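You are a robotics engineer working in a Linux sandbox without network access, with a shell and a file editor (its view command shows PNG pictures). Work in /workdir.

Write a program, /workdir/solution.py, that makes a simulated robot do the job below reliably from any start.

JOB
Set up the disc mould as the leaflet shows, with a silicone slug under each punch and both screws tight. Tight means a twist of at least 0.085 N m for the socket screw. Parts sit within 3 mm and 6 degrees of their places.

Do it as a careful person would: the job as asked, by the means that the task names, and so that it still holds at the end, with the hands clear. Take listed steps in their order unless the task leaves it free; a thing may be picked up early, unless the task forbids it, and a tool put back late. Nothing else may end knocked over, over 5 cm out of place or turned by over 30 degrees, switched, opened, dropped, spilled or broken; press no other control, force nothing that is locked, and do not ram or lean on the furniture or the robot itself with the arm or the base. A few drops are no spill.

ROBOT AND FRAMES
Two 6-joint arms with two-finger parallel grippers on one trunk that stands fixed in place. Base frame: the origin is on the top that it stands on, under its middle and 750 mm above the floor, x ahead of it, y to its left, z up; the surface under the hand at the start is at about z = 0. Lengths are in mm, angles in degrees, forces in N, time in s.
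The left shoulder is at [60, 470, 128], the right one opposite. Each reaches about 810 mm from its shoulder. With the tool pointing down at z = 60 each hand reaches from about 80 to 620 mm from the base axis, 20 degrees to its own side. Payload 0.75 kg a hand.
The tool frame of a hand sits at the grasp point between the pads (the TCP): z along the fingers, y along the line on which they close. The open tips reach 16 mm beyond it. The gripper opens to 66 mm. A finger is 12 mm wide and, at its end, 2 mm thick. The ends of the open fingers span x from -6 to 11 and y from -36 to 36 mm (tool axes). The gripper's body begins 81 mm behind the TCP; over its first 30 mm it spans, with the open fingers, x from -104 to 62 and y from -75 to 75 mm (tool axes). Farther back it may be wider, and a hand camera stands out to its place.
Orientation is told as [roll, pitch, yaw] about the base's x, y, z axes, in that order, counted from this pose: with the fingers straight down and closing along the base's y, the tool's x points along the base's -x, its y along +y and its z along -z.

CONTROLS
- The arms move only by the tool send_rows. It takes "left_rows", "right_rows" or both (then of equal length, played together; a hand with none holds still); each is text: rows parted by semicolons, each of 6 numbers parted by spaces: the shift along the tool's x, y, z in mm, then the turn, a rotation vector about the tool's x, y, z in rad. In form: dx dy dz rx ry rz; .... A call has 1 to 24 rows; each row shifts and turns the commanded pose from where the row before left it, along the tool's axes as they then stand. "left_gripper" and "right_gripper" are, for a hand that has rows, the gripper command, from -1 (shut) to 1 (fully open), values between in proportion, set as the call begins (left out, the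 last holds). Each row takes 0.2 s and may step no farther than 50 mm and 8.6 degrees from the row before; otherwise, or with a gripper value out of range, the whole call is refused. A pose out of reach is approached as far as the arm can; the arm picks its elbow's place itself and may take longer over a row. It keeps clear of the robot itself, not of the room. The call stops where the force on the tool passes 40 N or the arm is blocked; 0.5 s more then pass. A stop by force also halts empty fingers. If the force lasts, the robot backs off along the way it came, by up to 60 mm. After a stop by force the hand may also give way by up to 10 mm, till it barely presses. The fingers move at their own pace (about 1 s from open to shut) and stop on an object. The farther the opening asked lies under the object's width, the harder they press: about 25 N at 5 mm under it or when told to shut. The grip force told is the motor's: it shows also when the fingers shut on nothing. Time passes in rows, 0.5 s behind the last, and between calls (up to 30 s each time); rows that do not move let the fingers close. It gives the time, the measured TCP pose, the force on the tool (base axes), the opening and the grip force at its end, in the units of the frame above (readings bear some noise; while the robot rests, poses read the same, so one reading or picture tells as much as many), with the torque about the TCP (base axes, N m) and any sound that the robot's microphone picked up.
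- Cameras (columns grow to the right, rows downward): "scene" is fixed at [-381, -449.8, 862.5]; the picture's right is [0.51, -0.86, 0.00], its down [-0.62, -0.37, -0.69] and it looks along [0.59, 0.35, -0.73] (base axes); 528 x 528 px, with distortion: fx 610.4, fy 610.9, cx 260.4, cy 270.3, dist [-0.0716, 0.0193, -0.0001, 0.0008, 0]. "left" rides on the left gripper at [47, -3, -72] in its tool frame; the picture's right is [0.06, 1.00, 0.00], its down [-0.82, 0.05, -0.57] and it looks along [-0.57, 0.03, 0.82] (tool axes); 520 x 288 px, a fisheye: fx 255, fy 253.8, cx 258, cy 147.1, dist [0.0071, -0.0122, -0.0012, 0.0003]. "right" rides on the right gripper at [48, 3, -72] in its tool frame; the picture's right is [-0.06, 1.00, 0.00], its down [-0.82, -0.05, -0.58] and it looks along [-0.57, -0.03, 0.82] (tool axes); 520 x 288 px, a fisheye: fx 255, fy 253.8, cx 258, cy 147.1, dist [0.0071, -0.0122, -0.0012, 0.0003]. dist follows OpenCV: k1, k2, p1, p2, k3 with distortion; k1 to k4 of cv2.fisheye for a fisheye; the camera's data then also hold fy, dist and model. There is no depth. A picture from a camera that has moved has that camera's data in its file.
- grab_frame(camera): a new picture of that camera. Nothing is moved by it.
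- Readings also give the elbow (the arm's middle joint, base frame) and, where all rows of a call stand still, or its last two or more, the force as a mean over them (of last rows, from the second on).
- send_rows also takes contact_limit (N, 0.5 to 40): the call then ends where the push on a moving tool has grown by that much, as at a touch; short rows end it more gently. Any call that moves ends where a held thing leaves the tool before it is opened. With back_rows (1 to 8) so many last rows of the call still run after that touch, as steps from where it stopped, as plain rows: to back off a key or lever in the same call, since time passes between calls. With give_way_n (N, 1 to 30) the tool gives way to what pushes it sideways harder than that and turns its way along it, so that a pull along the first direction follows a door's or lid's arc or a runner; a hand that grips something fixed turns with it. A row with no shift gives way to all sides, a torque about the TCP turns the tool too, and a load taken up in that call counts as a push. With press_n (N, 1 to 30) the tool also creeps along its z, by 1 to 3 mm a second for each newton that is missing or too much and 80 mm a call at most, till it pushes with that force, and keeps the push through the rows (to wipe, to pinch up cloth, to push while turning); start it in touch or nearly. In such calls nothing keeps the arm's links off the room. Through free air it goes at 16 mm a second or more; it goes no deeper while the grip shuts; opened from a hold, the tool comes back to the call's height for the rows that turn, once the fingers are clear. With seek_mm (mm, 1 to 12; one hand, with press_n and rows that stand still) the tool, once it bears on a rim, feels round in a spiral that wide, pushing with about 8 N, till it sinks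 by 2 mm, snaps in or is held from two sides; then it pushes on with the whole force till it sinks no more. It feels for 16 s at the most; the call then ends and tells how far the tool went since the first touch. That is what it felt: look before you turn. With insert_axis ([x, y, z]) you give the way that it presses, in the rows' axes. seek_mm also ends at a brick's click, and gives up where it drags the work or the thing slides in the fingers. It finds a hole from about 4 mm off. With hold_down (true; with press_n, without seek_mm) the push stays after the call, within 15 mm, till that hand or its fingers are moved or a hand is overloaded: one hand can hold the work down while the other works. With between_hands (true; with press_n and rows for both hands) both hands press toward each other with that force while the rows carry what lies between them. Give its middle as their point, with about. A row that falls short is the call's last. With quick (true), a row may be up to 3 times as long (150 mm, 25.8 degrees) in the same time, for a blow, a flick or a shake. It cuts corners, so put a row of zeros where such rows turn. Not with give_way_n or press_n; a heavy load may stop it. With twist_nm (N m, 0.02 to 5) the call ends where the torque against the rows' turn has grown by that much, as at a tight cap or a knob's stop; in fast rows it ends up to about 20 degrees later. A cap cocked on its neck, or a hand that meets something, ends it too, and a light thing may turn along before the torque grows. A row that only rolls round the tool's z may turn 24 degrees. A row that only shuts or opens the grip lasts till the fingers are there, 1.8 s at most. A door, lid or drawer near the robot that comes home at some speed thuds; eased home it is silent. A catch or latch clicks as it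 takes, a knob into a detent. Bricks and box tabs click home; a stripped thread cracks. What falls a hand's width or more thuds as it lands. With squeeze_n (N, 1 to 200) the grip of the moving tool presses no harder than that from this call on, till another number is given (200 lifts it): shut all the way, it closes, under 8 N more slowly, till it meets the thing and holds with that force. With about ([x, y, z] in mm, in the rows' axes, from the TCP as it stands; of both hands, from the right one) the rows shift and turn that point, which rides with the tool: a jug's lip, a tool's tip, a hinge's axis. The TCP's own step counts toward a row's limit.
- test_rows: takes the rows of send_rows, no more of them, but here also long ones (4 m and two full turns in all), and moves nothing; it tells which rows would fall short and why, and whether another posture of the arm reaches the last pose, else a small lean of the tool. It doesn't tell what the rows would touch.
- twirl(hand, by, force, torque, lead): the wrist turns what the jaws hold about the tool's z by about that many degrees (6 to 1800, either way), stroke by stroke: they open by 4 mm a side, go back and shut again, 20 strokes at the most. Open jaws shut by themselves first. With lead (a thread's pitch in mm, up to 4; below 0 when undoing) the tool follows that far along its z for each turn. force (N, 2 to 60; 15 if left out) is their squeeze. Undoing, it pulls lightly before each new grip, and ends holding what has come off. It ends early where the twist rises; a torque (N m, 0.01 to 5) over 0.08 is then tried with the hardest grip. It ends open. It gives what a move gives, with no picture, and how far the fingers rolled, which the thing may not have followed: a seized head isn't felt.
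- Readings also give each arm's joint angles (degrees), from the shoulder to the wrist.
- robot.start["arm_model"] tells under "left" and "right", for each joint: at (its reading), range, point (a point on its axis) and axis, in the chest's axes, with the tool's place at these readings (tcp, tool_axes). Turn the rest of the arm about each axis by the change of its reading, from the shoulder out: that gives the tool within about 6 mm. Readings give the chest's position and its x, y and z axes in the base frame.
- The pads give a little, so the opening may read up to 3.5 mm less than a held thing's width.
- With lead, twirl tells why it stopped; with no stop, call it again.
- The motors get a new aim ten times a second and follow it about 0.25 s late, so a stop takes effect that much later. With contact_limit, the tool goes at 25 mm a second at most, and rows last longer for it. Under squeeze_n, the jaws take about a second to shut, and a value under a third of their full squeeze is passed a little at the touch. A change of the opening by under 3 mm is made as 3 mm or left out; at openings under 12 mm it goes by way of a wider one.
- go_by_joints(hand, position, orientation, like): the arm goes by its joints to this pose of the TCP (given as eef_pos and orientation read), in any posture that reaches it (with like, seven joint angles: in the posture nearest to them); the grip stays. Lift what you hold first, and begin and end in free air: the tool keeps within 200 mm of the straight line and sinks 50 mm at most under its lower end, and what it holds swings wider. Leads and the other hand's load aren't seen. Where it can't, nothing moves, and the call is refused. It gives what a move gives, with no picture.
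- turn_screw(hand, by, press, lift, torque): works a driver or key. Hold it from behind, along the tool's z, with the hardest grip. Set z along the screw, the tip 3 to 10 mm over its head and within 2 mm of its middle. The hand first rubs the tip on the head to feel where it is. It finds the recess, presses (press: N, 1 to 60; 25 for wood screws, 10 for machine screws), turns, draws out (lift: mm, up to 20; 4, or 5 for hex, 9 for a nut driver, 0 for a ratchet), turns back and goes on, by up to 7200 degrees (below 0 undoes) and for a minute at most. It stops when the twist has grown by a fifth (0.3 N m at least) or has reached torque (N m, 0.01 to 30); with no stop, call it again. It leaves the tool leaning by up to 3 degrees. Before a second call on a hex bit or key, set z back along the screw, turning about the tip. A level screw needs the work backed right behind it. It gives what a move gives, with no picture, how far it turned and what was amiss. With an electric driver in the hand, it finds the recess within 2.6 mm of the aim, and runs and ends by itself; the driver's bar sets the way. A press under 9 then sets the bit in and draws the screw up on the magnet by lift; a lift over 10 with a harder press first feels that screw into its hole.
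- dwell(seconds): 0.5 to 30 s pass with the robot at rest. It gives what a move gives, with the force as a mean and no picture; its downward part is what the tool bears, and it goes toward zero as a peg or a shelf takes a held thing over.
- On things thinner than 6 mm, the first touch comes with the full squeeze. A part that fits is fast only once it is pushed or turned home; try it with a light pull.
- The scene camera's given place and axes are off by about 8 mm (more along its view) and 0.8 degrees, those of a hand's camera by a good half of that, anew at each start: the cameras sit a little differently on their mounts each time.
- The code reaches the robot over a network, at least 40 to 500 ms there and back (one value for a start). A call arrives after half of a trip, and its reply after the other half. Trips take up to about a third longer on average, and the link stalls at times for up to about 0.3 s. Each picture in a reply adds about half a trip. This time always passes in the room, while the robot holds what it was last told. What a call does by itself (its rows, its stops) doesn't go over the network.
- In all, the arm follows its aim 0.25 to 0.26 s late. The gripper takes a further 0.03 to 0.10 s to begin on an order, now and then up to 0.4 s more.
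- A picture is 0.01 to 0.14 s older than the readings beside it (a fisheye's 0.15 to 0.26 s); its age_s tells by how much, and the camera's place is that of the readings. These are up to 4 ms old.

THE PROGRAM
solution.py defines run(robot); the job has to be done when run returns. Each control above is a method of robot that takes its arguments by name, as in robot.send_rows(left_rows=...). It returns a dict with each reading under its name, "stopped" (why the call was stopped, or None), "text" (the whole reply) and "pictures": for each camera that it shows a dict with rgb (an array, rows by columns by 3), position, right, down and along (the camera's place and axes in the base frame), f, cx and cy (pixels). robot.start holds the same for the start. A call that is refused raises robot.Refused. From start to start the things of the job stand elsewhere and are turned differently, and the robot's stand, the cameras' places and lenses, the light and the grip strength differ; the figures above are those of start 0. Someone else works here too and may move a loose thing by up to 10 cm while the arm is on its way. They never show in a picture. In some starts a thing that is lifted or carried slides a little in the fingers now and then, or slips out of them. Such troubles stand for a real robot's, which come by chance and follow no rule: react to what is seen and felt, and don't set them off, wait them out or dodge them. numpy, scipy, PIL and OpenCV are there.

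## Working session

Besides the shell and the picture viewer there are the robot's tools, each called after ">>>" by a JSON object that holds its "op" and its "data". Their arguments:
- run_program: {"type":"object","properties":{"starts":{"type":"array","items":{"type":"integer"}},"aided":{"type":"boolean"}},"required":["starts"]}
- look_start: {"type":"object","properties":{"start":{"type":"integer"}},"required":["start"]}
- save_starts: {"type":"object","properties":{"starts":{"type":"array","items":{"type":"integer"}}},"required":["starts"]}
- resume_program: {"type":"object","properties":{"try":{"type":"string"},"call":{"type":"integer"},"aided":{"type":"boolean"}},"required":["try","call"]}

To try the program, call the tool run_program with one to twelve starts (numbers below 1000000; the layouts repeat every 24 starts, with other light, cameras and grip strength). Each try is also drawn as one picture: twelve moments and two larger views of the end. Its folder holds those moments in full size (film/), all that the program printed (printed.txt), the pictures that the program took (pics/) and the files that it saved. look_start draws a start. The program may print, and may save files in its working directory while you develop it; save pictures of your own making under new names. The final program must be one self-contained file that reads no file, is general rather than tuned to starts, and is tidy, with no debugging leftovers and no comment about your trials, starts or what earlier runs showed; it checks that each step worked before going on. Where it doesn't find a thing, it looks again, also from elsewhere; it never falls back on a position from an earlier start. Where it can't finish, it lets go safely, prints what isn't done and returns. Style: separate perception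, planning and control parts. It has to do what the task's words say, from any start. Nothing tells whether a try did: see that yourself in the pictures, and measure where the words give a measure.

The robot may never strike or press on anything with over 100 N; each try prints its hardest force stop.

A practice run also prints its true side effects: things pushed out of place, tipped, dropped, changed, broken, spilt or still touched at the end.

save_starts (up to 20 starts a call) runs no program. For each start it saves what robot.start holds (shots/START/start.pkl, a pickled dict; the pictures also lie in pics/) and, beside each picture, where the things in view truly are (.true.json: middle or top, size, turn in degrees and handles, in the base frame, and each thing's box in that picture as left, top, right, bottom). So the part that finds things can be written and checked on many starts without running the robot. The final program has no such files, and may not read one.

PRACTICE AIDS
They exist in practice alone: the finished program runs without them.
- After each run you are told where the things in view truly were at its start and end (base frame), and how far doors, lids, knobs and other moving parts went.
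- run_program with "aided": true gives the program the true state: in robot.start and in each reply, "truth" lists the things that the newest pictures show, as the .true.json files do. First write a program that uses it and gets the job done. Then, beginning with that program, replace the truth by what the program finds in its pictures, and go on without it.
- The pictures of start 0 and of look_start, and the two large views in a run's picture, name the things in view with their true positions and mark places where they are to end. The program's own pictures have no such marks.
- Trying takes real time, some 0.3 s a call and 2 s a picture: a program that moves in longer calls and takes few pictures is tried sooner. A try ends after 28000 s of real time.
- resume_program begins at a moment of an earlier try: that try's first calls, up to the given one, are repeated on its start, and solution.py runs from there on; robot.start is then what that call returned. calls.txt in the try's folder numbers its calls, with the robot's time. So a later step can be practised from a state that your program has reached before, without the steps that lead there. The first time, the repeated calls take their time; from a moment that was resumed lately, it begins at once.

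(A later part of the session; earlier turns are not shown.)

```bash
cd /workdir; cat src/70_job.py src/90_run.py src/32_plan.py; sed -n 30,70p src/00_head.py
```

```text
# ======================================================================================================
# The job
# ======================================================================================================

SEATS = ([Seat(INSERT, place, 28.0, 10.0) for place in POCKETS[::-1]]
         + [Seat(RETAINER, PLATE_MIDDLE, 49.6, 28.0)]
         + [Seat(SCREW, place, 40.0, 26.0) for place in SCREW_HOLES]
         + [Seat(SLUG, place, 49.6, 30.3, fall=14.5) for place in POCKETS]
         + [Seat(PUNCH, place, 49.6, 41.2) for place in POCKETS]
         + [Seat(PILLAR, place, 40.0, 10.0) for place in PILLAR_HOLES]
         + [Seat(PRESS_PLATE, PLATE_MIDDLE, 89.3, 68.0)]
         + [Seat(THERMOMETER, THERMOMETER_HOLE, 28.0, 10.0)])


@dataclass(frozen=True)
class Step:
    action: str
    seat: Seat = None

    def __str__(self):
        if self.seat is None:
            return f"{self.action} the bench"
        return f"{self.action} the {self.seat.shape.name} at {self.seat.place}"


def leaflet_steps():
    """The steps in the leaflet's order. Both screws are started before either is tightened."""
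    steps, screws = [Step("survey")], [seat for seat in SEATS if seat.shape is SCREW]
    for seat in SEATS:
        steps += [Step("set in", seat)] + [Step("start", seat)] * (seat in screws)
        if seat is screws[-1]:
            steps += [Step("tighten", screw) for screw in screws[::-1]]
    return steps


class Job:
    """Works through the steps, and recovers from their troubles."""

    ATTEMPTS = 14

    def __init__(self, robot):
        self.bench = Bench(Calibration({side: Arm(side) for side in SIDES}))
        self.hands = Hands(robot, self.bench)
        self.scout, self.fitter = Scout(self.hands, robot.start), Fitter(self.hands)
        self.members = {}
        self.done = set()

    @property
    def open_steps(self):
        return [step for step in leaflet_steps() if step not in self.done]

    def set_in(self, seat):
        """Gets a part into its seat and sees that it is home. A part that was lost there is looked for first."""
        fitter, felt = self.fitter, False
        if not self.hands.carrier and not fitter.was_at_seat:
            self.fetch(seat)
        if self.hands.carrier:
            felt = fitter.set_in(seat)
        home, cocked = (True, None) if felt and seat.shape is SCREW else self.scout.inspect(seat, felt)
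        fitter.was_at_seat = home or cocked is not None
        if cocked:
            fitter.take(seat, [cocked], look=False)
        if not home:
            raise Trouble(f"the {seat.shape.name} is not home")
        if seat.shape is PRESS_PLATE:
            self.centre(seat)
        fitter.was_at_seat = False
        self.members[seat] = Thing(seat.shape, seat.at(seat.home))
        self.bench.mould.members.append(self.members[seat])

    def centre(self, seat):
        """The pillars have play, so the plate on them is measured, and shifted if it lies off its place."""
        for tolerance in (1.6, 1.9, 2.2, 2.5):
            lying = self.scout.measure(seat)
            if lying is None or norm(lying[:2, 3] - seat.place) < tolerance:
                return
            self.fitter.shift(seat, lying)
        raise Trouble(f"the {seat.shape.name} lies off its place")

    def fetch(self, seat):
        """Takes a part for a seat; before all others one that has fallen onto the mould, where it is in the way."""
        needed = sum(other.shape is seat.shape and other not in self.members for other in SEATS)
        try:
            self.scout.provide(seat.shape, needed)
        except Absent:
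            self.fitter.was_at_seat = True
            raise
        spares = self.bench.spares(seat.shape)
        self.fitter.take(seat, [part for part in spares if self.bench.is_on_mould(part)] or spares)

    def doubt(self, seat):
        """Takes back that a seat is filled, until a look shows it to be."""
        self.bench.mould.members.remove(self.members.pop(seat))
        self.done -= {step for step in self.done if step.seat is seat}
        self.fitter.was_at_seat = True
        self.bench.missed_at = self.bench.mould.place

    def do(self, step):
        if step.action == "survey":
            self.scout.survey()
        elif step.action == "set in":
            self.set_in(step.seat)
        elif step.action == "start":
            self.fitter.start_screw(self.members[step.seat])
        elif not self.fitter.tighten(self.members[step.seat]):
            print(f"Not confirmed: the screw at {step.seat.place} is down, but the fingers slip short of its twist.")
        self.done.add(step)

    def recover(self, step, trouble):
        self.hands.withdraw()
        if isinstance(trouble, MouldMoved):
            self.scout.search_mould()
        if isinstance(trouble, Overturned) and self.hands.carrier:
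            self.fitter.turn_over()
        elif isinstance(trouble, Askew) and self.hands.carrier:
            self.fitter.put_down(step.seat)
        if isinstance(trouble, Cornered):
            for part in [part for part in self.bench.loose if part.shape is step.seat.shape][-1:]:
                self.fitter.shove(part)
        if isinstance(trouble, NoSlug):
            self.doubt(next(seat for seat in SEATS if seat.shape is SLUG and seat.place == step.seat.place))
        if isinstance(trouble, Absent) and step.action == "start":
            self.doubt(step.seat)

    def work(self):
        failures, trouble = Counter(), None
        while self.open_steps:
            step = self.open_steps[0]
            note('==', step, 'recover' if trouble else '')  #DEV
            checkpoint(self, step, trouble)  #DEV
            try:
                if trouble:
                    self.recover(step, trouble)
                else:
                    self.do(step)
                trouble = None
            except TROUBLES as error:
                note('TROUBLE', type(error).__name__, error, '' if isinstance(error, Trouble) else __import__('traceback').format_exc())  #DEV
                trouble = error
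                failures[step] += 1
                if failures[step] >= self.ATTEMPTS:
                    raise

    def stand_down(self):
        """Puts down what a hand still holds, and takes the hands clear."""
        for _ in range(3):
            try:
                self.hands.withdraw()
                if self.hands.carrier:
                    self.fitter.put_down(self.open_steps[0].seat)
                self.hands.park()
                return
            except TROUBLES as trouble:
                print(f"While taking the hands clear: {trouble}.")
        if self.hands.carrier and self.hands.carrier is self.hands.at_work:
            Probe(self.hands.carrier).sink(0)
            self.fitter.let_go()


def run(robot):
    job = Job(robot)
    try:
        job.work()
    except TROUBLES as trouble:
        print(f"Stopped: {trouble}.")
    try:
        job.stand_down()
    except TROUBLES as trouble:
        print(f"The hands are not clear: {trouble}.")
    print("Not done: " + "; ".join(map(str, job.open_steps)) + "." if job.open_steps else "The mould is set up.")


# ======================================================================================================
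# Planning: clearances and paths
# ======================================================================================================

# Balls (x, y, z, radius) that cover the gripper, in the tool's frame; a finger's y counts from the half opening.
FINGER_BALLS = np.array([(0.5, 1, 14.5, 1.8), (6.5, 1, 14.5, 1.8), (-1, 2.5, 8, 3), (7, 2.5, 8, 3), (-3, 4.5, 0, 4.5),
                         (7, 4.5, 0, 4.5), (-5, 7, -10, 7), (8, 7, -10, 7), (-9, 11, -25, 11), (8, 11, -25, 11),
                         (-12, 13, -45, 16), (12, 13, -45, 16), (0, 13, -62, 20)], float)
BODY_BALLS = np.array([(0, y, -85, 26) for y in (-62, -31, 0, 31, 62)]
                      + [(x, y, z, 30) for x, z in ((-95, -117), (-68, -122)) for y in (-10, 10)]
                      + [(-35, 0, -115, 32), (48, 0, -82, 19), (0, 0, -120, 40), (0, 0, -160, 40), (0, 0, -200, 42)],
                      float)
LINK_RADIUS = 38.0
SIDE_WALL = -585.0   # the least y that is free, beside the right arm
UNSURVEYED = Thing(Block("far left of the bench", "mat", 300.0, 320.0, 105.0), pose((590, 440, 0)))
MOST_OVERHANG = {"left": 150.0, "right": 48.0}


class Space:
    """The room that one hand has among obstacles, with its fingers so far open and perhaps a thing in them."""

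    def __init__(self, side, obstacles, opening, held=None):
        self.side, self.arm = side, Arm(side)
        self.obstacles = [*obstacles, *MAST, ARM_FEET[side], UNSURVEYED]
        fingers = FINGER_BALLS + (0, opening / 2, 0, 0)
        self.balls = np.vstack([fingers, fingers * (1, -1, 1, 1), BODY_BALLS])
        if held is not None:
            skin = carry(held.pose, held.shape.skin())
            self.balls = np.vstack([self.balls, np.c_[skin, np.full(len(skin), 4.0)]])

    def clearance(self, postures):
        """For each posture, the least gap to anything. Past a joint limit it is below zero."""
        centres, limits = [], []
        for joints in postures:
            _, points, tool = self.arm.chain(joints)
            forearm = points[2] + np.linspace(0, 0.85, 6)[:, None] * (points[4] - points[2])
            centres.append(np.vstack([carry(tool, self.balls[:, :3]), forearm]))
            limits.append(min(5 * self.arm.margin(joints), MOST_OVERHANG[self.side] - self.arm.overhang(joints)))
        centres, radii = np.array(centres), np.r_[self.balls[:, 3], np.full(6, LINK_RADIUS)]
        gaps = np.minimum(centres[..., 2] + np.where(radii > 10, 0, 6), centres[..., 1] - SIDE_WALL)
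        flat = centres.reshape(-1, 3)
        for thing in self.obstacles:
            gaps = np.minimum(gaps, thing.shape.distance(carry(inv(thing.pose), flat)).reshape(gaps.shape))
        limits = np.array(limits)
        return np.minimum((gaps - radii).min(1), np.where(limits < 0, limits, np.inf))

    def postures(self, tools):
        """Joints for tool poses, and their clearances; out of reach they are far below zero."""
        postures = [self.arm.joints(tool) for tool in tools]
        reached = [norm(pose_gap(self.arm.tool(joints), tool)[:3]) < 0.5 for joints, tool in zip(postures, tools)]
        return np.array(postures), np.where(reached, self.clearance(postures), -100.0)

    def passable(self, start, end, slack):
        """Whether the way keeps its distance; near its ends, as much as these ends have will do."""
        count = int(np.abs((end - start) / (3, 3, 3, 8, 6, 10)).max()) + 3
        gaps = self.clearance(np.linspace(start, end, count))
        steps = np.arange(count)
        return np.all(gaps >= np.minimum(slack, np.minimum(gaps[0] + 2 * steps, gaps[-1] + 2 * steps[::-1]) - 1.5))

    def stations(self, start, end):
        """Postures that a path from start to end may go by, the shortest detours first."""
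        over = [self.arm.joints(shifted(self.arm.tool(joints), shift + UP * rise))
                for joints in (start, (start + end) / 2, end) for rise in (35, 80, 130)
                for shift in [0 * UP, *ring(0, 0, 0, 0.8 * rise, 6)[0]]]
        high = [np.array([waist, shoulder, elbow, 0, pitch, roll])
                for waist in (start[0], (start[0] + end[0]) / 2, end[0], 40, 65)
                for shoulder, elbow, pitch in ((-8, 100, 105), (-8, 85, 110), (5, 85, 100))
                for roll in (start[5], (start[5] + end[5]) / 2, end[5])]
        options = np.array(over + high)
        options = options[self.clearance(options) > 20]
        return sorted(options, key=lambda via: effort(start, via) + effort(via, end))

    def path(self, start, end):
        """Stations in joint space after the start."""
        for slack in (20.0, 8.0):
            if self.passable(start, end, slack):
                return [end]
            stations = self.stations(start, end)
            outward, inward = [], []
            for via in stations:
                leaves, arrives = self.passable(start, via, slack), self.passable(via, end, slack)
                if leaves and arrives:
                    return [via, end]
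                outward += [via] * bool(leaves)
                inward += [via] * bool(arrives)
            for first, second in sorted(itertools.product(outward[:12], inward[:12]), key=lambda pair: effort(*pair)):
                if self.passable(first, second, slack):
                    return [first, second, end]
        raise NoWay(f"the {self.side} arm finds no free way")


def effort(start, end):
    return norm((end - start) * (1, 1, 1, 0.4, 0.5, 0.15))
class Absent(Trouble):
    """A part is not where it was thought to be."""


class Askew(Trouble):
    """A part cannot be set in as it is held."""


class NoSlug(Askew):
    """A punch has sunk too deep."""


class Overturned(Askew):
    """A plate is held upside down."""


class Cornered(Trouble):
    """No grasp gets at a part."""


class NoWay(Trouble):
    """An arm finds no free path."""


class MouldMoved(Trouble):
    """The mould is not where it was seen before."""


# A computation that a poor picture upsets is dealt with like any other trouble.
TROUBLES = (Trouble, ValueError, cv2.error)


def first_of(option):
    return option[0]


def pose(position=(0, 0, 0), rotation=None):
    matrix = np.eye(4)
    matrix[:3, 3] = position
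    if rotation is not None:
        matrix[:3, :3] = rotation
```

```bash
cd /workdir; cat src/26_bench.py
```

```text
# ======================================================================================================
# Perception: what lies where
# ======================================================================================================

HELD_SPREAD = spread((0.7, 0.3, 0.5), (0.8, 2.0, 1))
SLID_SPREAD = spread((3.0, 0.5, 4.0), (2, 8, 3))
SLIDES = [step_pose((x, 0, z, 0, np.radians(pivot), 0))
          for x in (-4, 0, 4) for z in (-3, 0, 3, 7) for pivot in (-10, 0, 10)]


@dataclass(eq=False)
class Holder(Thing):
    """The mould or the rack, with what stands in it. Members are in its frame, and the first is its own body."""
    members: list

    @property
    def whole(self):
        return Stack(tuple(self.members))


@dataclass(eq=False)
class Held(Thing):
    """A thing in the tool's frame. Fits start from its anchor, so that their errors do not add up."""
    width: float

    def __post_init__(self):
        self.anchor = self.as_grasped = self.pose


def upright(matrix, level=None):
    return flat_pose(*matrix[:2, 3], yaw_of(matrix), matrix[2, 3] if level is None else level)


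def within(picture, camera, thing):
    """The share of a thing's top that lies in the picture, and not too far off."""
    points = carry(inv(camera) @ thing.pose, thing.shape.face())
    return np.mean(picture.shows(picture.project(points)) & (norm(points, axis=1) < 420))


def shows_ring_in_bore(picture, camera_insert, radius, height):
    """How clearly a picture shows a ring that lies down in an insert's bore, from 0 to 1."""
    eye, (points, tangents) = inv(camera_insert)[:3, 3], ring(0, 0, height, radius, 48)
    at_mouth = points + (eye - points) * (INSERT.height - height) / (eye[2] - height)
    seen = picture.shows(picture.project(carry(camera_insert, points)))
    seen &= norm(at_mouth[:, :2], axis=1) < INSERT.bore - 1
    if seen.sum() < 8:
        return 0.0
    pixels, normals = pixels_and_normals(picture, camera_insert, points[seen], tangents[seen])
    offsets, strength = picture.edges_across(pixels, normals, 3)
    return (strength * np.exp(-0.5 * offsets ** 2)).max(1).mean()


class Bench:
    """The things on the bench, as the pictures have shown them."""

    def __init__(self, calibration):
        self.calibration = calibration
        self.mould = self.rack = self.leaflet = None
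        self.keys = []
        self.slots = [Thing(shape, pose((x, 0, z))) for shape, x, z in RACK_SLOTS]
        self.racked = [Thing(RACK, pose()), *self.slots]
        self.loose = []
        self.mirages = []
        self.searched = defaultdict(list)
        self.missed_at = None

    def things(self, without=None):
        """Everything that is known, in the base frame."""
        joined = [Thing(member.shape, holder.pose @ member.pose) for holder in (self.mould, self.rack) if holder
                  for member in holder.members if without not in (holder, member)]
        return joined + [thing for thing in (*self.loose, self.leaflet) if thing and thing is not without]

    def blockers(self, camera, without=None):
        return [thing.seen_from(camera) for thing in (*self.things(without), *MAST)]

    def pose_of(self, part):
        return at_rest(part.shape, self.rack.pose @ part.pose if part in self.racked else part.pose)

    def spares(self, shape):
        return [part for part in self.loose + (self.racked if self.rack else []) if part.shape is shape]

    def is_on_mould(self, part):
        middle = carry(inv(self.mould.pose), [part.middle * (1, 1, 0)])
        return part in self.loose and BOLSTER.distance(middle)[0] < 5

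    def forget(self, part):
        for known in (self.racked, self.loose):
            if part in known:
                known.remove(part)

    def lose(self, part):
        """Forgets a part, which is to be looked for near its last place."""
        self.missed_at = Thing(part.shape, self.pose_of(part)).middle
        self.forget(part)

    def refute(self, part):
        """Forgets a part that a close look has not borne out. What is refuted twice is not believed again."""
        self.mirages.append(Thing(part.shape, self.pose_of(part)))
        self.lose(part)

    def is_mirage(self, thing):
        return sum(old.shape is thing.shape and old.fallen == thing.fallen and norm(old.middle - thing.middle) < 10
                   for old in self.mirages) > 1

    def fits_of(self, thing, pictures):
        """For each picture that should show a thing, its fit there."""
        pairs = []
        for picture in pictures:
            camera = self.calibration.camera(picture)
            if within(picture, camera, thing) > 0.4:
                blockers = self.blockers(camera, thing)
                fit = fit_resting(picture, camera, thing, spread((4, 4, 2), (0.6, 0.6, 2)), star(4, 3),
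                                  COARSE[1:], blockers, thing.whole if isinstance(thing, Holder) else None)
                if not looks_like(picture, thing.shape, fit.pose, blockers):
                    fit.score = min(fit.score, 0.3)
                pairs += [(picture, fit)] * bool(fit.seen > 0.3)
        return pairs

    def candidates(self, shape, pictures, least_support=0.04):
        """Unknown things of one shape that stand on the mat, those that most pictures agree on first."""
        found, others = [], [*self.things(), *MAST]
        for picture in pictures:
            camera = self.calibration.camera(picture)
            for fit in find_loose(picture, camera, shape, others):
                seen = on_bench(shape, camera @ fit.pose)
                found += ([Holder(RACK, seen @ flat_pose(0, 0, half), self.racked) for half in (0, 180)]
                          if shape is RACK else [Thing(shape, seen)])
        distinct = [a for k, a in enumerate(found) if not self.is_mirage(a)
                    and not any(norm(pose_gap(a.pose, b.pose) * (1, 1, 1, 9, 9, 9)) < 5 for b in found[:k])]
        support = {thing: sum(fit.seen ** 2 * (fit.score - 0.5) for _, fit in self.fits_of(thing, pictures))
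                   for thing in distinct}
        ranked = []
        for thing in sorted(distinct, key=lambda thing: -support[thing]):
            apart = max(18, shape.height / 2)
            if support[thing] > least_support and all(norm(thing.middle - other.middle) > apart for other in ranked):
                ranked.append(thing)
        note('cands', shape.name, [(t.middle[:2].round().tolist(), round(tilt_of(t.pose)), round(yaw_of(t.pose)), round(float(support[t]), 2)) for t in ranked])  #DEV
        return ranked

    def learn_from(self, thing, pictures):
        """Calibrates the arms on a flat thing."""
        for picture, fit in self.fits_of(thing, pictures):
            if fit.score > (0.6 if thing is self.rack else 0.75) and fit.seen > 0.45:
                self.calibration.add(picture, fit, thing)

    def find_mould(self, pictures):
        """Finds the bolster with arms that are not calibrated yet, and takes a first calibration from it."""
        sightings = [(picture, fit) for picture in pictures
                     for fit in find_loose(picture, self.calibration.camera(picture), BOLSTER, list(MAST), rough=True)]
        sightings.sort(key=lambda pair: -pair[1].seen * (pair[1].score - 0.65))
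        mould, chosen = None, {}
        for picture, fit in sightings:
            seen = upright(self.calibration.camera(picture) @ fit.pose, 0.0)
            note('bolster', picture.side, '%.2f %.2f' % (fit.score, fit.seen), seen[:2, 3], round(yaw_of(seen)))  #DEV
            mould = mould or Holder(BOLSTER, seen, [Thing(BOLSTER, pose())])
            if abs(wrap(yaw_of(seen) - yaw_of(mould.pose))) < 15 and norm(seen[:3, 3] - mould.place) < 70:
                chosen.setdefault(picture.side, (picture, fit))
        if len(chosen) < len(self.calibration.arms):
            return False
        self.mould = mould
        for picture, fit in chosen.values():
            self.calibration.add(picture, fit, mould)
        return True

    def find_mould_again(self, pictures):
        """Finds the mould, with all that is in it, by its uppermost plate."""
        plate = [member for member in self.mould.members if isinstance(member.shape, Block)][-1]
        best = (0.08, None)
        for picture in pictures:
            camera = self.calibration.camera(picture)
            for guess in Overhead(picture, camera, plate.place[2] + plate.shape.height, 2.5).matches(plate.shape, 2):
                for half in (0, 180):
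                    mould = inv(camera) @ guess @ flat_pose(0, 0, half) @ inv(plate.pose)
                    fit = fit_shape(picture, self.mould.whole, mould, spread((4, 4, 2), (0.6, 0.6, 3)), COARSE[1:])
                    best = max(best, (fit.seen * (fit.score - 0.6), camera @ fit.pose), key=first_of)
        if best[1] is not None:
            self.mould.pose = upright(best[1], 0.0)
        return best[1] is not None

    def find_leaflet(self, pictures):
        self.leaflet = None
        rims = [paper_rim(picture, self.calibration.camera(picture), self.things()) for picture in pictures]
        self.leaflet = fit_leaflet(np.vstack(rims))

    def find_rack(self, pictures):
        """Looks for the rack, unless the pictures bear out its known place or do not show that."""
        if self.rack is None or max((fit.score for _, fit in self.fits_of(self.rack, pictures)), default=1) < 0.55:
            self.rack = None
            self.rack = next(iter(self.candidates(RACK, pictures)), None)

    def find_in_rack(self, shape, pictures):
        """Looks into the rack's slots for this shape that are thought to be empty."""
        self.find_rack(pictures)
        for slot in self.slots:
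            if self.rack and slot.shape is shape and slot not in self.racked:
                self.racked.append(slot)
                part = Thing(shape, self.pose_of(slot))
                seen = [self.see_spare(picture, slot) is not None for picture in pictures
                        if within(picture, self.calibration.camera(picture), part) > 0.9]
                if self.is_mirage(part) or sum(seen) <= len(seen) / 2:
                    self.racked.remove(slot)

    def find_spares(self, shape, count, pictures, **options):
        """Makes up the known parts of a shape to this count, as far as the pictures show more."""
        missing = count - len(self.spares(shape))
        if missing > 0:
            self.loose += self.candidates(shape, pictures, **options)[:missing]

    def views(self, pictures, more=(), without=None):
        """Pictures as views of the base frame, in which the known things and some more are blockers."""
        cameras, more = [self.calibration.camera(picture) for picture in pictures], [*more, *ARM_FEET.values()]
        return [View(picture, camera, self.blockers(camera, without) + [thing.seen_from(camera) for thing in more])
                for picture, camera in zip(pictures, cameras)]

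    def suspects(self, shape, pictures):
        """Places at which a part of this shape may have come to rest, those that were searched least often first."""
        views = self.views(pictures, self.keys)
        middle = np.mean([view.camera[:3, 3] for view in views], axis=0)
        found = [find_pillar(views, middle, 330)] if shape is PILLAR else []
        places = [thing.middle for thing in found + self.candidates(shape, pictures, 0.2) if thing]
        places += Search(views, shape, [*self.things(), *MAST, *self.keys, *ARM_FEET.values()]).places(
            np.maximum(middle[:2] - 330, BENCH_LOW), np.minimum(middle[:2] + 330, BENCH_HIGH), 8)
        note('suspects', shape.name, np.round(places).tolist())  #DEV
        return sorted(places, key=lambda place: sum(norm((place - old)[:2]) < 45 for old in self.searched[shape]))

    def find_near(self, shape, place, pictures):
        """Looks for an unknown part of this shape, in any pose, in close pictures of a place."""
        self.searched[shape].append(place)
        if len(pictures) < 2:
            return
        keys = self.keys if shape is SCREW else []
        views = self.views(pictures, keys)
        part = find_pillar(views, place, 130) if shape is PILLAR else None
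        if part is None or self.is_mirage(part):
            part = find_astray(views, shape, place, [*self.things(), *MAST, *keys])
        note('near', shape.name, place.round(), len(pictures), part and (part.middle, round(tilt_of(part.pose))))  #DEV
        if part and not self.is_mirage(part):
            self.loose.append(part)

    def find_key(self, pictures):
        self.keys = [Thing(KEY_ROOM, stand.pose) for stand in self.candidates(KEY_STAND, pictures)[:1]]

    def see_holder(self, picture, holder, blockers=(), guess=None):
        """The pose at which a picture shows the mould or the rack; None if it is not near its place.

        Its known place follows if it has been pushed.
        """
        camera = self.calibration.camera(picture)
        guess = inv(camera) @ (holder.pose if guess is None else guess)
        fit = fit_around(picture, holder.whole, guess, spread((2, 2, 2.5), (0.35, 0.35, 0.5)),
                         [pose(UP * z) for z in (0, -3, 3)], COARSE[2:], blockers)
        if fit.score < 0.6 and fit.seen > 0.12:
            fit = fit_around(picture, holder.whole, guess, spread((5, 5, 2.5), (0.35, 0.35, 2.5)),
                             star(7), COARSE, blockers)
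        note('  group %s %.2f %.2f' % (holder.shape.name, fit.score, fit.seen), step_of(inv(guess) @ fit.pose) * DEG)  #DEV
        if fit.score < 0.55 or fit.seen < (0.05 if fit.score > 0.7 else 0.12):
            return None
        seen = camera @ fit.pose
        if norm(pose_gap(seen, holder.pose) * (1, 1, 0, 0, 0, 80)) > 2.5:
            holder.pose = upright(seen, 0.0)
        return seen

    def see_bolster(self, picture, mould):
        """Refines the mould's pose by the bolster's edges alone, since what lies on it has play."""
        camera = self.calibration.camera(picture)
        guess = inv(camera) @ mould
        others = [Thing(member.shape, guess @ member.pose) for member in self.mould.members[1:]]
        fit = fit_shape(picture, BOLSTER, guess, spread(1.5, (0.3, 0.3, 1)), FINE[1:], others)
        note('  bolster %.2f %d' % (fit.score, fit.points), step_of(inv(guess) @ fit.pose) * DEG)  #DEV
        return camera @ fit.pose if fit.score > 0.55 else mould

    def see_member(self, picture, mould, member, blockers=(), rise=0.0, tilt=0.05):
        """The fit, in the mould's frame, of a part in it. It may stand higher by up to rise, and tilt so much."""
        camera_mould = inv(self.calibration.camera(picture)) @ mould
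        others = [*blockers, *(Thing(m.shape, camera_mould @ m.pose) for m in self.mould.members if m is not member)]
        aside = max(0.4, 0.3 * tilt)
        covariance = spread((aside, aside, 0.2 + rise / 3), (tilt, tilt, 0.5))
        axes = ring(0, 0, 0, np.radians(1.8 * tilt), 5)[0] if tilt > 1 else ()
        leans = [pose()] + [pose(rotation=turn(axis)) for axis in axes]
        offsets = [pose(UP * z) @ lean for z in np.arange(0, rise + 1, 3) for lean in leans]
        fit = fit_around(picture, member.shape, camera_mould @ member.pose, covariance, offsets, FINE[1:], others)
        if rise and not has_its_colour(picture, member.shape, fit.pose, others):
            fit.score = min(fit.score, 0.3)
        fit.pose = inv(camera_mould) @ fit.pose
        return fit

    def see_cocked(self, sightings, member, rise):
        """The pose, in the mould's frame, of a part that may sit high or cocked; None unless the pictures agree on one.

        Sightings are pictures with the mould's pose in each.
        """
        cameras = [inv(mould) @ self.calibration.camera(picture) for picture, mould in sightings]
        views = [View(picture, camera, [other.seen_from(camera) for other in self.mould.members])
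                 for (picture, _), camera in zip(sightings, cameras)]
        guesses = [self.see_member(picture, mould, member, rise=rise, tilt=5.0) for picture, mould in sightings]
        fits = [fit_views(views, member.shape, guess.pose, spread(1.5, 4)) for guess in guesses if guess.score > 0.65]
        note('  cocked', [(round(float(f.score), 2), round(float(f.seen), 2), (pose_gap(f.pose, member.pose) * DEG).round(1).tolist()) for f in guesses + fits])  #DEV
        best = max(fits, key=lambda fit: fit.score, default=Fit(member.pose))
        return best.pose if best.score > (0.68 if member.shape is SLUG else 0.52) and best.seen > 0.4 else None

    def see_play(self, picture, plate):
        """The pose, in the mould's frame, of the plate on top of it; None unless it and the bolster are seen."""
        guess = inv(self.calibration.camera(picture)) @ self.mould.pose @ plate.pose
        top = fit_around(picture, replace(plate.shape, aloft=True), guess, spread((3, 3, 2.5), (0.2, 0.2, 1)),
                         star(3.5), COARSE[2:])
        under = top.pose @ inv(plate.pose)
        blockers = [Thing(member.shape, under @ member.pose) for member in (plate, *self.mould.members[1:])]
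        base = fit_around(picture, BOLSTER, under, spread((3, 3, 0.3), (0.05, 0.05, 1)), star(3), FINE, blockers)
        note('  play %.2f %.2f %.2f %d' % (top.score, top.seen, base.score, base.points), pose_gap(inv(base.pose) @ top.pose, plate.pose) * DEG, true_play())  #DEV
        return inv(base.pose) @ top.pose if min(top.score, base.score) > 0.7 and base.points > 20 else None

    def see_slug(self, picture, mould, slug):
        """Above zero if a picture shows a slug's top down in its insert, below zero if it shows the bare bottom."""
        insert = min((m for m in self.mould.members if m.shape is INSERT), key=lambda m: norm(m.place - slug.place))
        camera_insert = inv(self.calibration.camera(picture)) @ mould @ self.see_member(picture, mould, insert).pose
        eye = inv(camera_insert)[:3, 3] - UP * INSERT.height
        if norm(eye[:2]) > 0.5 * eye[2]:
            return 0.0
        return (shows_ring_in_bore(picture, camera_insert, SLUG_TOP_RADIUS, BORE_BOTTOM + SLUG_THICKNESS)
                - shows_ring_in_bore(picture, camera_insert, INSERT.bore, BORE_BOTTOM))

    def see_mould_with(self, picture, member):
        """The mould's pose in a picture, whether this part is in it or not; None if it is not near its place."""
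        filled = self.see_holder(picture, Holder(BOLSTER, self.mould.pose, self.mould.members + [member]))
        return self.see_holder(picture, self.mould) if filled is None else filled

    def judge(self, picture, mould, member, expected):
        """1 if a picture shows a part at home in the mould, -1 if it shows that it is not, and else 0."""
        if member.shape is SLUG:
            evidence = self.see_slug(picture, mould, member)
            note('  judge slug %.2f' % evidence)  #DEV
            return int(evidence > 0.1) - int(evidence < -0.15)
        fit = self.see_member(picture, mould, member, rise=5.0, tilt=2.0 if member.shape is THERMOMETER else 0.5)
        off = abs(fit.pose[2, 3] - member.place[2])
        note('  judge %.2f %.2f' % (fit.score, fit.seen), pose_gap(fit.pose, member.pose) * DEG)  #DEV
        if fit.seen < 0.25:
            return 0
        return int(fit.score > (0.55 if expected else 0.68) and off < 3) - int(fit.score < 0.52 or off > 4)

    def see_spare(self, picture, part, guess=None):
        """Where a picture shows a part that is still to be set in; None if it is not near its place or the guess."""
        camera, reach = self.calibration.camera(picture), 6.0 if guess is None else 2.0
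        if guess is None and part in self.racked:
            rack = self.see_holder(picture, self.rack)
            if rack is not None:
                guess, reach = at_rest(part.shape, rack @ part.pose), 2.0
        thing = Thing(part.shape, self.pose_of(part) if guess is None else guess)
        if thing.shape is PILLAR and thing.middle[2] < 1.5 * PILLAR.radius:
            return follow_pillar(self.views([picture], without=part), thing)
        blockers, flat = self.blockers(camera, part), isinstance(part.shape, Block)
        fit = fit_resting(picture, camera, thing, spread((reach, reach, 2 if flat else 0.3), (0.3, 0.3, 3)),
                          star(reach), COARSE if reach > 3 else FINE, blockers)
        note('  spare %s %.2f %.2f' % (part.shape.name, fit.score, fit.seen), pose_gap(camera @ fit.pose, thing.pose) * DEG)  #DEV
        coloured = any(test(picture, part.shape, fit.pose, blockers) for test in (has_its_colour, is_not_mat))
        mirrors_mat = part.shape in (INSERT, THERMOMETER) and thing.fallen
        return at_rest(part.shape, camera @ fit.pose) if fit.score > 0.5 and (coloured or mirrors_mat) else None

    def see_offered(self, picture, plate):
        """Where a picture shows a plate that the other hand holds out; None if it is not near its place."""
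        camera = self.calibration.camera(picture)
        fit = fit_around(picture, plate.shape, inv(camera) @ plate.pose, spread(7, 2), star(8), COARSE)
        note('  offered %.2f %.2f' % (fit.score, fit.seen), step_of(inv(plate.pose) @ camera @ fit.pose) * DEG)  #DEV
        return camera @ fit.pose if fit.score > 0.65 and fit.seen > 0.3 else None

    def is_overturned(self, picture, held):
        """Whether a held plate shows its holes mirrored."""
        guess = inv(self.calibration.mount(picture.side)) @ held.pose
        plain, mirrored = (fit_shape(picture, shape, guess, spread(1, 0.5)).support
                           for shape in (held.shape, held.shape.mirrored()))
        note('  face %.0f %.0f' % (plain, mirrored))  #DEV
        return mirrored > plain + 6

    def see_held(self, picture, held):
        """Updates a held part's pose in the tool's frame. Returns the fit's score.

        A part slides out of the fingers far more readily than into them, so it takes less to believe that, or that
        it has not slid after all. A pose that matches well only by hiding most of its edges counts for less.
        """
        mount = self.calibration.mount(picture.side)
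        guess, pinch = inv(mount) @ held.anchor, inv(held.anchor) @ pose(PINCH)

        def merit(slid):
            outward = step_of(inv(guess @ pinch) @ slid.pose @ pinch)[2] > 2.2
            likely = outward or norm(pose_gap(mount @ slid.pose, held.as_grasped)[:3]) < 1.5
            shown = min(1.25 * slid.points / max(fit.points, 1), 1)
            return slid.score * shown - (0.35 if not likely else 0.2 if held.shape is SLUG else 0.08)

        fit = fit_shape(picture, held.shape, guess, spread_in(pinch, HELD_SPREAD), FINE[1:])
        slid = max((fit_shape(picture, held.shape, guess, spread_in(pinch, SLID_SPREAD),
                              start=guess @ pinch @ slide @ inv(pinch)) for slide in SLIDES), key=merit)
        note('  held %.2f %.2f' % (fit.score, fit.seen), step_of(inv(pinch) @ inv(guess) @ fit.pose @ pinch) * DEG, 'slid %.2f' % slid.score, step_of(inv(pinch) @ inv(guess) @ slid.pose @ pinch) * DEG, picture.opening, 'ADOPT' * int(merit(slid) > fit.score))  #DEV
        if merit(slid) > fit.score:
            fit, held.anchor = slid, mount @ slid.pose
        held.pose = mount @ fit.pose
        return fit.score
```

```bash
cd /workdir; cat src/34_grasp.py
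```

```text
# ======================================================================================================
# Planning: grasps, strokes and views
# ======================================================================================================

@dataclass(frozen=True)
class Handling:
    """How a kind of part is taken. A lean is the fingers' angle against the part's axis, in degrees."""
    side: str              # the hand that is tried first
    grip: float            # how high over the part's foot the pads hold it
    depth: float           # how far the fingertips reach past that
    leans: tuple           # the least and the greatest lean with which it can be set in
    best_lean: float = 0.0
    slack: float = 8.0     # how much wider than the part the fingers open to let go


HANDLING = {
    INSERT: Handling("left", 29.0, 5.0, (-24, 24)),
    RETAINER: Handling("left", 7.5, 4.0, (-24, 24)),
    PRESS_PLATE: Handling("left", 7.5, 4.0, (-24, 24)),
    SCREW: Handling("right", 22.5, 4.0, (-48, 32), slack=16.0),
    SLUG: Handling("right", 8.5, 2.0, (-8, 8)),
    PUNCH: Handling("right", 20.0, 5.0, (-24, 32), best_lean=8.0),
    PILLAR: Handling("right", 58.0, 5.0, (-48, 32)),
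    THERMOMETER: Handling("right", 41.0, 6.0, (-48, 32), best_lean=16.0),
}
WIDEST_OPENING, LOOKING_OPENING, OPENING_ROOMS = 66.0, 26.0, (18.0, 9.0)
HOVER, LIFT, STAND_OFF = 26.0, 42.0, 55.0
MOST_LEAN, ASLANT, KEELING, MOST_OFF_MIDDLE = 52.5, 48.0, 102.0, 40.0
SCREW_HOME, SCREW_PITCH, SCREW_GRIP, TURNING_OPENING = 20.0, 1.0, 22.8, 20.0


@dataclass(frozen=True)
class Seat:
    """A part's place in the bolster's frame, with the heights of its foot at the hole's rim and at home."""
    shape: object
    place: tuple
    rim: float
    home: float
    fall: float = 0.0   # how far above home the fingers have to let go

    def at(self, height):
        return flat_pose(*self.place, 0, height)

    def opens_in(self, member):
        """Whether the hole's rim lies in the top of this member of the mould."""
        rim = carry(inv(member.pose), [(*self.place, self.rim)])
        return abs(rim[0, 2] - member.shape.height) < 1 and member.shape.distance(rim)[0] < 1


def sides_for(shape):
    return sorted(SIDES, key=lambda side: side != HANDLING[shape].side)


@dataclass(frozen=True, eq=False)
class Grip:
    """The tool's pose on a part, in the part's frame, and the part's width between the fingers.

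    The fingertips may stay short of that pose by the spare depth.
    """
    lean: float
    tool: np.ndarray
    width: float
    spare_depth: float

    def held(self, shape):
        return Held(shape, inv(self.tool), self.width)

    def off_middle(self, shift):
        return replace(self, tool=shifted(self.tool, (shift, 0, 0)))


def grip_on(shape, lean, height=None):
    """The grip across a part: at its usual height, or at its thickest if the fingers come from its side."""
    if height is None:
        height = HANDLING[shape].grip if abs(lean) < 60 else np.mean(max(shape.steps)[1:])
    if isinstance(shape, Block):
        width = shape.width
    else:
        width = 2 * max(radius for radius, low, high in shape.steps if low <= height <= high)
    depth = max(HANDLING[shape].depth, 4.0 * (abs(lean) > 20))
    return Grip(lean, tool_at(UP * height, 0, lean) @ pose(UP * depth - PINCH), width, depth - 0.5)


def makeshift_grips(shape):
    """Yields costs and grips that serve only to lift a lying part away from a wall.

    They take it across at other places, or by its two ends. If they come askew, it turns straight between the pads.
    """
    if isinstance(shape, Block):
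        for lean, shift in itertools.product((0, -20, 20, -40, 40), (-20, 20, -MOST_OFF_MIDDLE, MOST_OFF_MIDDLE)):
            yield abs(lean) / 12, grip_on(shape, lean).off_middle(shift)
        return
    grips = [grip_on(shape, side * lean, height) for side in (-1, 1) for lean in range(45, 136, 15)
             for height in (4, shape.height / 2, shape.height - 4)]
    if shape.height < WIDEST_OPENING - 12:
        grips += [Grip(90, tool_at(UP * shape.height / 2, 0, 90) @ flat_pose(0, 0, roll) @ pose((shift, 0, 3) - PINCH),
                       shape.height, 4.5) for roll in (-90, 90) for shift in (-3, 0, 3)]
    for askew, grip in itertools.product((0, -20, 20), grips):
        if not askew or abs(grip.lean) == 90:
            yield abs(askew) / 4, replace(grip, tool=grip.tool @ pose(PINCH) @ flat_pose(0, 0, askew) @ pose(-PINCH))


def lean_of(tool_part):
    return np.degrees(np.arctan2(-tool_part[0, 2], -tool_part[2, 2]))


def overhang(shape, tool_part):
    """How far a part reaches up between the fingers."""
    return PINCH[2] - carry(tool_part, shape.skin())[:, 2].min()


def lies(tilt):
    return 45 < tilt < 135


def spins_of(shape, tilt=0.0):
    """The turns about its own axis at which a part that rests at this tilt can be gripped."""
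    if isinstance(shape, Block):
        return 0, 180
    return [half + aside for half in (0, 180) for aside in (0, -12, 12, -24, 24)] if lies(tilt) else range(0, 360, 15)


def tilts_of(shape):
    """The tilts at which a part can be put down, the most upright first.

    A part that stands on its head may be too far from lying for one grasp. It is then left to keel over.
    """
    tilts = sorted([*shape.rests, *[KEELING] * (180 in shape.rests)])
    return tuple(tilts) if shape in RACKED else (0, *tilts)


@dataclass(frozen=True)
class Grasp:
    part: Thing
    side: str
    grip: Grip
    spin: float
    opening: float

    def frame(self, part_pose):
        """The part's pose, turned about its axis so that the grip applies."""
        return part_pose @ flat_pose(0, 0, self.spin)

    def tool(self, part_pose):
        """The tool's pose, raised where the fingertips would meet the bench."""
        tool = self.frame(part_pose) @ self.grip.tool
        lowest = carry(tool, np.vstack(Fingers(self.opening).both([Fingers.TIP_NEAR, Fingers.TIP_FAR])))[:, 2].min()
        return shifted(tool, UP * max(min(part_pose[2, 3], 0) + 0.6 - lowest, 0))

    def shallowness(self, part_pose):
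        """What it costs that the bench keeps the fingertips from closing around the part's middle."""
        _, aside, lost = carry(inv(self.tool(part_pose)) @ self.frame(part_pose) @ self.grip.tool, PINCH) - PINCH
        return np.inf if lost > self.grip.spare_depth else 4 * abs(aside) + lost ** 2

    def is_blind(self, bench):
        """Whether the part lies behind something for the camera of the hand that comes for it."""
        part_pose = bench.pose_of(self.part)
        eye = (drawn_back(self.tool(part_pose), 15) @ bench.calibration.mount(self.side))[:3, 3]
        points = carry(part_pose, axis_of(self.part.shape))
        return lies(tilt_of(part_pose)) and hidden_by(bench.things(without=self.part), points, eye).mean() > 0.5

    def resembles(self, other):
        return (norm(self.part.place - other.part.place) < 10 and self.side == other.side
                and self.grip.width == other.grip.width and abs(self.grip.lean - other.grip.lean) < 10
                and abs(wrap(self.spin - other.spin)) < 35)


def raised(tool, rises):
    return [shifted(tool, UP * rise) for rise in rises]


def drawn_back(tool, distance):
    return tool @ pose(-UP * distance)


def strain(space, tools):
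    """How ill a tool pose, and the ones near it that follow, suit the arm; infinite where they will not do."""
    if 180 - tilt_of(tools[0]) > MOST_LEAN or space.arm.margin(space.arm.joints(tools[0])) < 0:
        return np.inf
    postures, gaps = space.postures(tools)
    if gaps.min() < 0.5 or np.abs(postures - postures[0]).max() > 60:
        return np.inf
    _, _, elbow, forearm, pitch, roll = postures[0]
    return (20 / (gaps.min() + 1) + (forearm / 25) ** 2 + abs(roll) / 70 + (max(50 - elbow, 0) / 12) ** 2
            + (max(40 - pitch, 0) / 12) ** 2 + 4 / (1 + min(space.arm.margin(joints) for joints in postures)))


def plan_seating(bench, side, seat, tool_part, width, short=0.0):
    """The strain and the spin of the easiest way to hold a part, which has this pose in the hand, into its seat.

    The part may stay short of its full depth by so much.
    """
    handling, off_middle = HANDLING[seat.shape], norm(carry(inv(tool_part), PINCH)[:2])
    if not handling.leans[0] - 6 < lean_of(tool_part) < handling.leans[1] + 6 or off_middle > 16:
        return np.inf, None
    space = Space(side, bench.things(), min(width + handling.slack, WIDEST_OPENING))
    depth, goal = seat.rim - seat.home - seat.fall, bench.mould.pose @ seat.at(seat.home + seat.fall)
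    rises = short, depth + 8, depth + HOVER
    return min((strain(space, raised(goal @ flat_pose(0, 0, spin) @ inv(tool_part), rises)), spin)
               for spin in spins_of(seat.shape))


def free_spots(bench, arm, shape):
    """Places on the bench that have room for a part and suit the arm, the best first."""
    spots = np.array([(x, y, 8.0) for x in range(40, 341, 20) for y in range(-360, 361, 20) if np.hypot(x, y) > 140])
    room = np.min([thing.shape.distance(carry(inv(thing.pose), spots))
                   for thing in (*bench.things(), *bench.keys, *MAST)], axis=0)
    costs = (3 * np.maximum(np.abs(norm((arm.shoulder - spots)[:, :2], axis=1) - 345) - 35, 0)
             + 0.1 * norm(spots - bench.mould.place, axis=1)
             - 3 * np.minimum(room, shape.height / 2 + 50 + 50 * isinstance(shape, Block)))
    return spots[np.argsort(costs)[:60:4]]


def rests_at(bench, side, held, spot, tilt):
    """The strains and the poses with which a held part can be put down at a spot, the easiest first."""
    obstacles, opening = bench.things() + bench.keys, min(held.width + HANDLING[held.shape].slack, WIDEST_OPENING)
    empty, loaded = Space(side, obstacles, opening), Space(side, obstacles, opening, held)
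    options = []
    for yaw, spin in itertools.product(range(0, 360, 15), (0, 180) if lies(tilt) else [0]):
        rest = resting(held.shape, spot, yaw, tilt) @ flat_pose(0, 0, spin)
        cost = strain(empty, [rest @ inv(held.pose)])
        if np.isfinite(cost):
            options.append((cost + strain(loaded, raised(rest @ inv(held.pose), (8, HOVER + 8))), rest))
    return sorted((option for option in options if np.isfinite(option[0])), key=first_of)


class Route:
    """Plans how a part gets to its seat: by one grasp if that will do, else by being put down better in between.

    The goal of a grasp is the seat, or the tilt at which the part is to be put down, or just to get it clear.
    """

    SEAT, CLEAR = "seat", "clear"
    FAILURE = 30.0   # what it costs that a like grasp has failed

    def __init__(self, bench, seat, failed=()):
        self.bench, self.seat, self.shape, self.failed = bench, seat, seat.shape, failed
        self.handling = HANDLING[seat.shape]
        self.goals = (self.SEAT, *tilts_of(seat.shape))
        self.known_costs = {}

    def seating_costs(self, side):
        least, greatest = self.handling.leans
        for lean in range(least, greatest + 1, 8):
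            grip = grip_on(self.shape, lean)
            yield (abs(lean - self.handling.best_lean) / 6
                   + plan_seating(self.bench, side, self.seat, inv(grip.tool), grip.width)[0]), grip

    def resting_costs(self, side, tilt):
        spots = free_spots(self.bench, Arm(side), self.shape)[:2]
        for lean in range(-176, 177, 8):
            if abs(abs(lean) - tilt) < (MOST_LEAN - 4 if self.shape.rests else 41):
                grip = grip_on(self.shape, lean)
                costs = [cost for spot in spots
                         for cost, _ in rests_at(self.bench, side, grip.held(self.shape), spot, tilt)]
                yield abs(abs(lean) - tilt) / 12 + min(costs, default=np.inf) / 2, grip

    def grip_costs(self, side, goal):
        """How ill the grips suit a goal, the best first."""
        if goal == self.CLEAR:
            return makeshift_grips(self.shape)
        if (side, goal) not in self.known_costs:
            costs = self.seating_costs(side) if goal == self.SEAT else self.resting_costs(side, goal)
            self.known_costs[side, goal] = sorted(costs, key=first_of)
        return self.known_costs[side, goal]

    def easiest_grasp(self, parts, side, goal, obstacles, room, limit):
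        best = (limit, None)
        for (cost, grip), part in itertools.product(self.grip_costs(side, goal), parts):
            if cost >= best[0]:
                break
            part_pose, opening = self.bench.pose_of(part), min(grip.width + room, WIDEST_OPENING)
            back = overhang(self.shape, inv(grip.tool)) + HOVER
            space = Space(side, self.bench.things(without=part) + obstacles, opening)
            for spin in spins_of(self.shape, tilt_of(part_pose)):
                grasp = Grasp(part, side, grip, spin, opening)
                tool = grasp.tool(part_pose)
                way = raised(tool, (0, LIFT / 2, LIFT)) + [drawn_back(tool, 12), drawn_back(tool, back)]
                total = (cost + grasp.shallowness(part_pose) + self.FAILURE * sum(map(grasp.resembles, self.failed))
                         + strain(space, way))
                if total < best[0]:
                    best = min(best, (total + 12 * grasp.is_blind(self.bench), grasp), key=first_of)
        return best

    def best_grasp(self, parts, goals, obstacles, room, limit=np.inf):
        """The strain and the grasp for the first of these goals that can be reached with a strain under the limit."""
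        for goal, side in itertools.product(goals, sides_for(self.shape)):
            cost, grasp = self.easiest_grasp(parts, side, goal, obstacles, room, limit)
            if grasp:
                return cost, grasp
        return np.inf, None

    def grasp(self, parts):
        """The best grasp on any of these parts.

        If it can, it is none that keeps failing, keeps off the hex key, is no makeshift and has room at the fingers.
        A loose part is rather given up for cornered than tried in the same way without end.
        """
        limits = 2 * self.FAILURE, 3.5 * self.FAILURE if parts[0] in self.bench.loose else np.inf
        for limit, obstacles, goals, room in itertools.product(limits, (self.bench.keys, []),
                                                               (self.goals, [self.CLEAR]), OPENING_ROOMS):
            _, grasp = self.best_grasp(parts, goals, obstacles, room, limit)
            if grasp:
                return grasp
        raise Cornered(f"no grasp suits the {self.shape.name}")

    def rest(self, side, held):
        """A pose in which to put down the held part: as upright as may be, and so that the next grasp gets further.

        A slender part that the arm cannot lay flat is set down aslant, and tips over from there.
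        """
        for rank, tilt in enumerate(tilts_of(self.shape) + (ASLANT,) * (self.shape in RACKED)):
            further, any_rest = self.goals[:rank + 1], None
            for spot in free_spots(self.bench, Arm(side), self.shape):
                rests = rests_at(self.bench, side, held, spot, tilt)
                options = [(cost / 2 + self.best_grasp([Thing(self.shape, on_bench(self.shape, rest))], further,
                                                       self.bench.keys, OPENING_ROOMS[0])[0], rest)
                           for cost, rest in (rests if lies(tilt) or isinstance(self.shape, Block) else rests[:1])]
                cost, rest = min(options, key=first_of, default=(np.inf, None))
                if np.isfinite(cost):
                    return rest
                any_rest = rest if any_rest is None else any_rest
            if any_rest is not None:
                return any_rest
        raise Trouble(f"there is no place to put the {self.shape.name} down")


def plan_handover(bench, side, held):
    """How a plate that is held upside down is offered to the other hand, which takes it from its far face.

    Returns the offering tool's pose, the plate's pose in that tool's frame, and the other hand's grip.
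    """
    shape, giving, best = held.shape, Space(side, bench.things(), held.width, held), (np.inf, None)
    for x, z, dip, spin in itertools.product((200, 240, 280), range(250, 451, 40), (50, 65, 80), (0, 180)):
        offer = tool_at((x, 0, z), 90 * giving.arm.sign, dip) @ pose(-PINCH)
        tool_plate = held.pose @ pose(UP * shape.height, turn((np.pi, 0, 0))) @ flat_pose(0, 0, spin)
        taking = Space(OTHER_SIDE[side], [*bench.things(), Thing(shape, offer @ tool_plate)], WIDEST_OPENING)
        postures, room = giving.postures([offer])
        for lean, shift in itertools.product(range(-36, 37, 18), carry(inv(tool_plate), PINCH)[0] + (-28, 28)):
            grip = grip_on(shape, lean).off_middle(shift)
            more, gaps = taking.postures([drawn_back(offer @ tool_plate @ grip.tool, back) for back in (0, STAND_OFF)])
            if room.min() > 25 and gaps.min() > 3 and abs(shift) < MOST_OFF_MIDDLE:
                cost = z / 50 + abs(lean - 10) / 40 + 40 / min(map(giving.arm.margin, [*postures, *more]))
                best = min(best, (cost, (offer, tool_plate, grip)), key=first_of)
    if best[1] is None:
        raise Askew(f"the {shape.name} cannot be handed over as it is held")
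    return best[1]


def shoves_at(part):
    """Yields level lines that meet a lying part at an end or a side, and squarely.

    Each is told by the fingertips' first and last point, and by the point to which the part gets ahead of them.
    """
    shape, yaw = part.shape, yaw_at(part.shape, part.pose, 90)
    if isinstance(shape, Block):
        radius, lengths = shape.height / 2, (40, 80, 120)
        meetings = [((-sign * shape.length / 2, y, radius), 90 - 90 * sign, 0.8 * shape.length)
                    for sign in (-1, 1) for y in (-15, 0, 15)]
        meetings += [((x, sign * shape.width / 2, radius), way, shape.width)
                     for sign in (-1, 1) for way in (-90, 90) for x in (-60, 0, 60)]
    else:
        radius, lengths = shape.radius, (25, 50)
        meetings = [(UP * height, way, 0) for height in (3, shape.height / 2, shape.height - 3) for way in (-90, 90)]
        meetings += [(UP * 3, 0, 0), (UP * (shape.height - 3), 180, 0)]
    for point, way, ahead in meetings:
        point = carry(part.pose, point)
        for slant, aside, length in itertools.product((0, -12, 12, -25, 25), (0, -3, 3), lengths):
            frame = flat_pose(*point[:2], yaw + way + slant, max(point[2] - radius, 0) + 2.5)
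            yield carry(frame, [(along, aside, 0) for along in (-radius - 9, length, length + ahead)])


def plan_shove(bench, part, random):
    """The arm, and its first and last pose, with which the shut fingertips push a part toward open ground.

    A plate that stands on edge is best met high up, where it topples. Chance has a part in the choice, so that a
    shove which has not helped is not made over and over.
    """
    things, room = [*bench.things(without=part), *bench.keys, *MAST], 60 if isinstance(part.shape, Block) else 40
    lines = [(random.uniform(0, 8) - first[2] / 5 - min(gaps_to(things, [front])[0], room), (first, last))
             for first, last, front in shoves_at(part) if gaps_to(things, np.linspace(first, front, 20)).min() > 4.5]
    best = (np.inf, None)
    for (cost, ends), side in itertools.product(sorted(lines, key=first_of), SIDES):
        if cost + 8 > best[0]:
            break
        around, free = Space(side, [*things, part], 0), Space(side, things, 0)
        for heading, lean in itertools.product(range(0, 360, 20), (0, -20, 20, -35, 35)):
            tools = [tool_at(point, heading, lean) @ pose(-PINCH) for point in np.linspace(*ends, 5)]
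            total = cost + strain(around, [drawn_back(tools[0], back) for back in (0, 15, LIFT)]) / 2
            if total < best[0]:
                total += strain(free, tools + raised(tools[-1], (15, LIFT))) / 2
                best = min(best, (total, (side, tools[0], tools[-1])), key=first_of)
    if best[1] is None:
        raise Trouble(f"there is no room to get at the {part.shape.name}")
    return best[1]


def turning_pose(foot, heading):
    """The tool's pose with the fingertips around the head of a screw whose foot is here."""
    return tool_at(foot + UP * SCREW_GRIP, heading) @ pose(-PINCH)


def plan_strokes(obstacles, foot):
    """The arm, and the first and the last heading, of the longest clockwise stroke around a screw."""
    options = []
    for side in SIDES:
        space = Space(side, obstacles, TURNING_OPENING)
        reach = (foot - space.arm.shoulder)[:2]
        headings = np.degrees(np.arctan2(reach[1], reach[0])) + np.arange(-150.0, 151.0, 10.0)
        postures, low = space.postures([turning_pose(foot + 3 * UP, heading) for heading in headings])
        _, high = space.postures([turning_pose(foot + HOVER * UP, heading) for heading in headings])
        for free, run in itertools.groupby(range(len(headings)), lambda k: low[k] > 3.0 and high[k] > 8):
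            run = list(run)
            if free and len(run) > 8:
                spare = max(1, (len(run) - 25) // 2)
                first, last = headings[run[-1 - spare]], headings[run[spare]]
                options.append((first - last - 8 * max(60 - postures[0][2], 0) - norm(reach) / 10, side, first, last))
    if not options:
        raise Trouble("there is no room to turn the screw")
    return max(options)[1:]


PARK = np.array([35.0, -8.0, 100.0, 0.0, 112.0, 0.0])
NEAR_VIEW, FAR_VIEW = np.array([0, -8, 105, 0, 112, 0.0]), np.array([0, 6, 83, 0, 103, 0.0])
SURVEY = {"left": [NEAR_VIEW + WAIST * waist for waist in (35, 62, 87, 112)]
          + [FAR_VIEW + WAIST * waist for waist in (96, 81, 66, 51)],
          "right": [NEAR_VIEW + WAIST * waist for waist in (10, 35, 65, 95)]
          + [FAR_VIEW + WAIST * waist for waist in (90, 74, 58, 42)]}


def bearing_to(arm, place):
    return np.degrees(np.arctan2(place[1] - arm.shoulder[1], place[0] - arm.shoulder[0]))


def views_of(arm, place):
    """Yields, for one side after another, tool poses that show a place on the bench from near by."""
    for aside in (0, -55, 50, -110, 100, 25, -25):
        heading = bearing_to(arm, place) + aside * arm.sign
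        ahead = flat_pose(0, 0, heading)[:3, 0]
        tools = [tool_at(place * (1, 1, 0) - back * ahead + height * UP, heading, lean)
                 for back, height, lean in ((45, 125, 0), (15, 125, -12), (75, 120, 16), (-15, 135, -24), (40, 175, 0))]
        yield [tool for tool in tools if norm((tool[:3, 3] - arm.shoulder)[:2]) > 120]


def views_over(arm, point):
    """Tool poses that show a point of the mould from close by: from above, and from both sides."""
    return [tool_at(point + UP * 42, bearing_to(arm, point) + aside, lean) @ pose((0, shift, 0) - PINCH)
            for aside, lean, shift in ((0, -6, 0), (0, 0, 48), (0, 0, -48), (70, -4, 0))]
```

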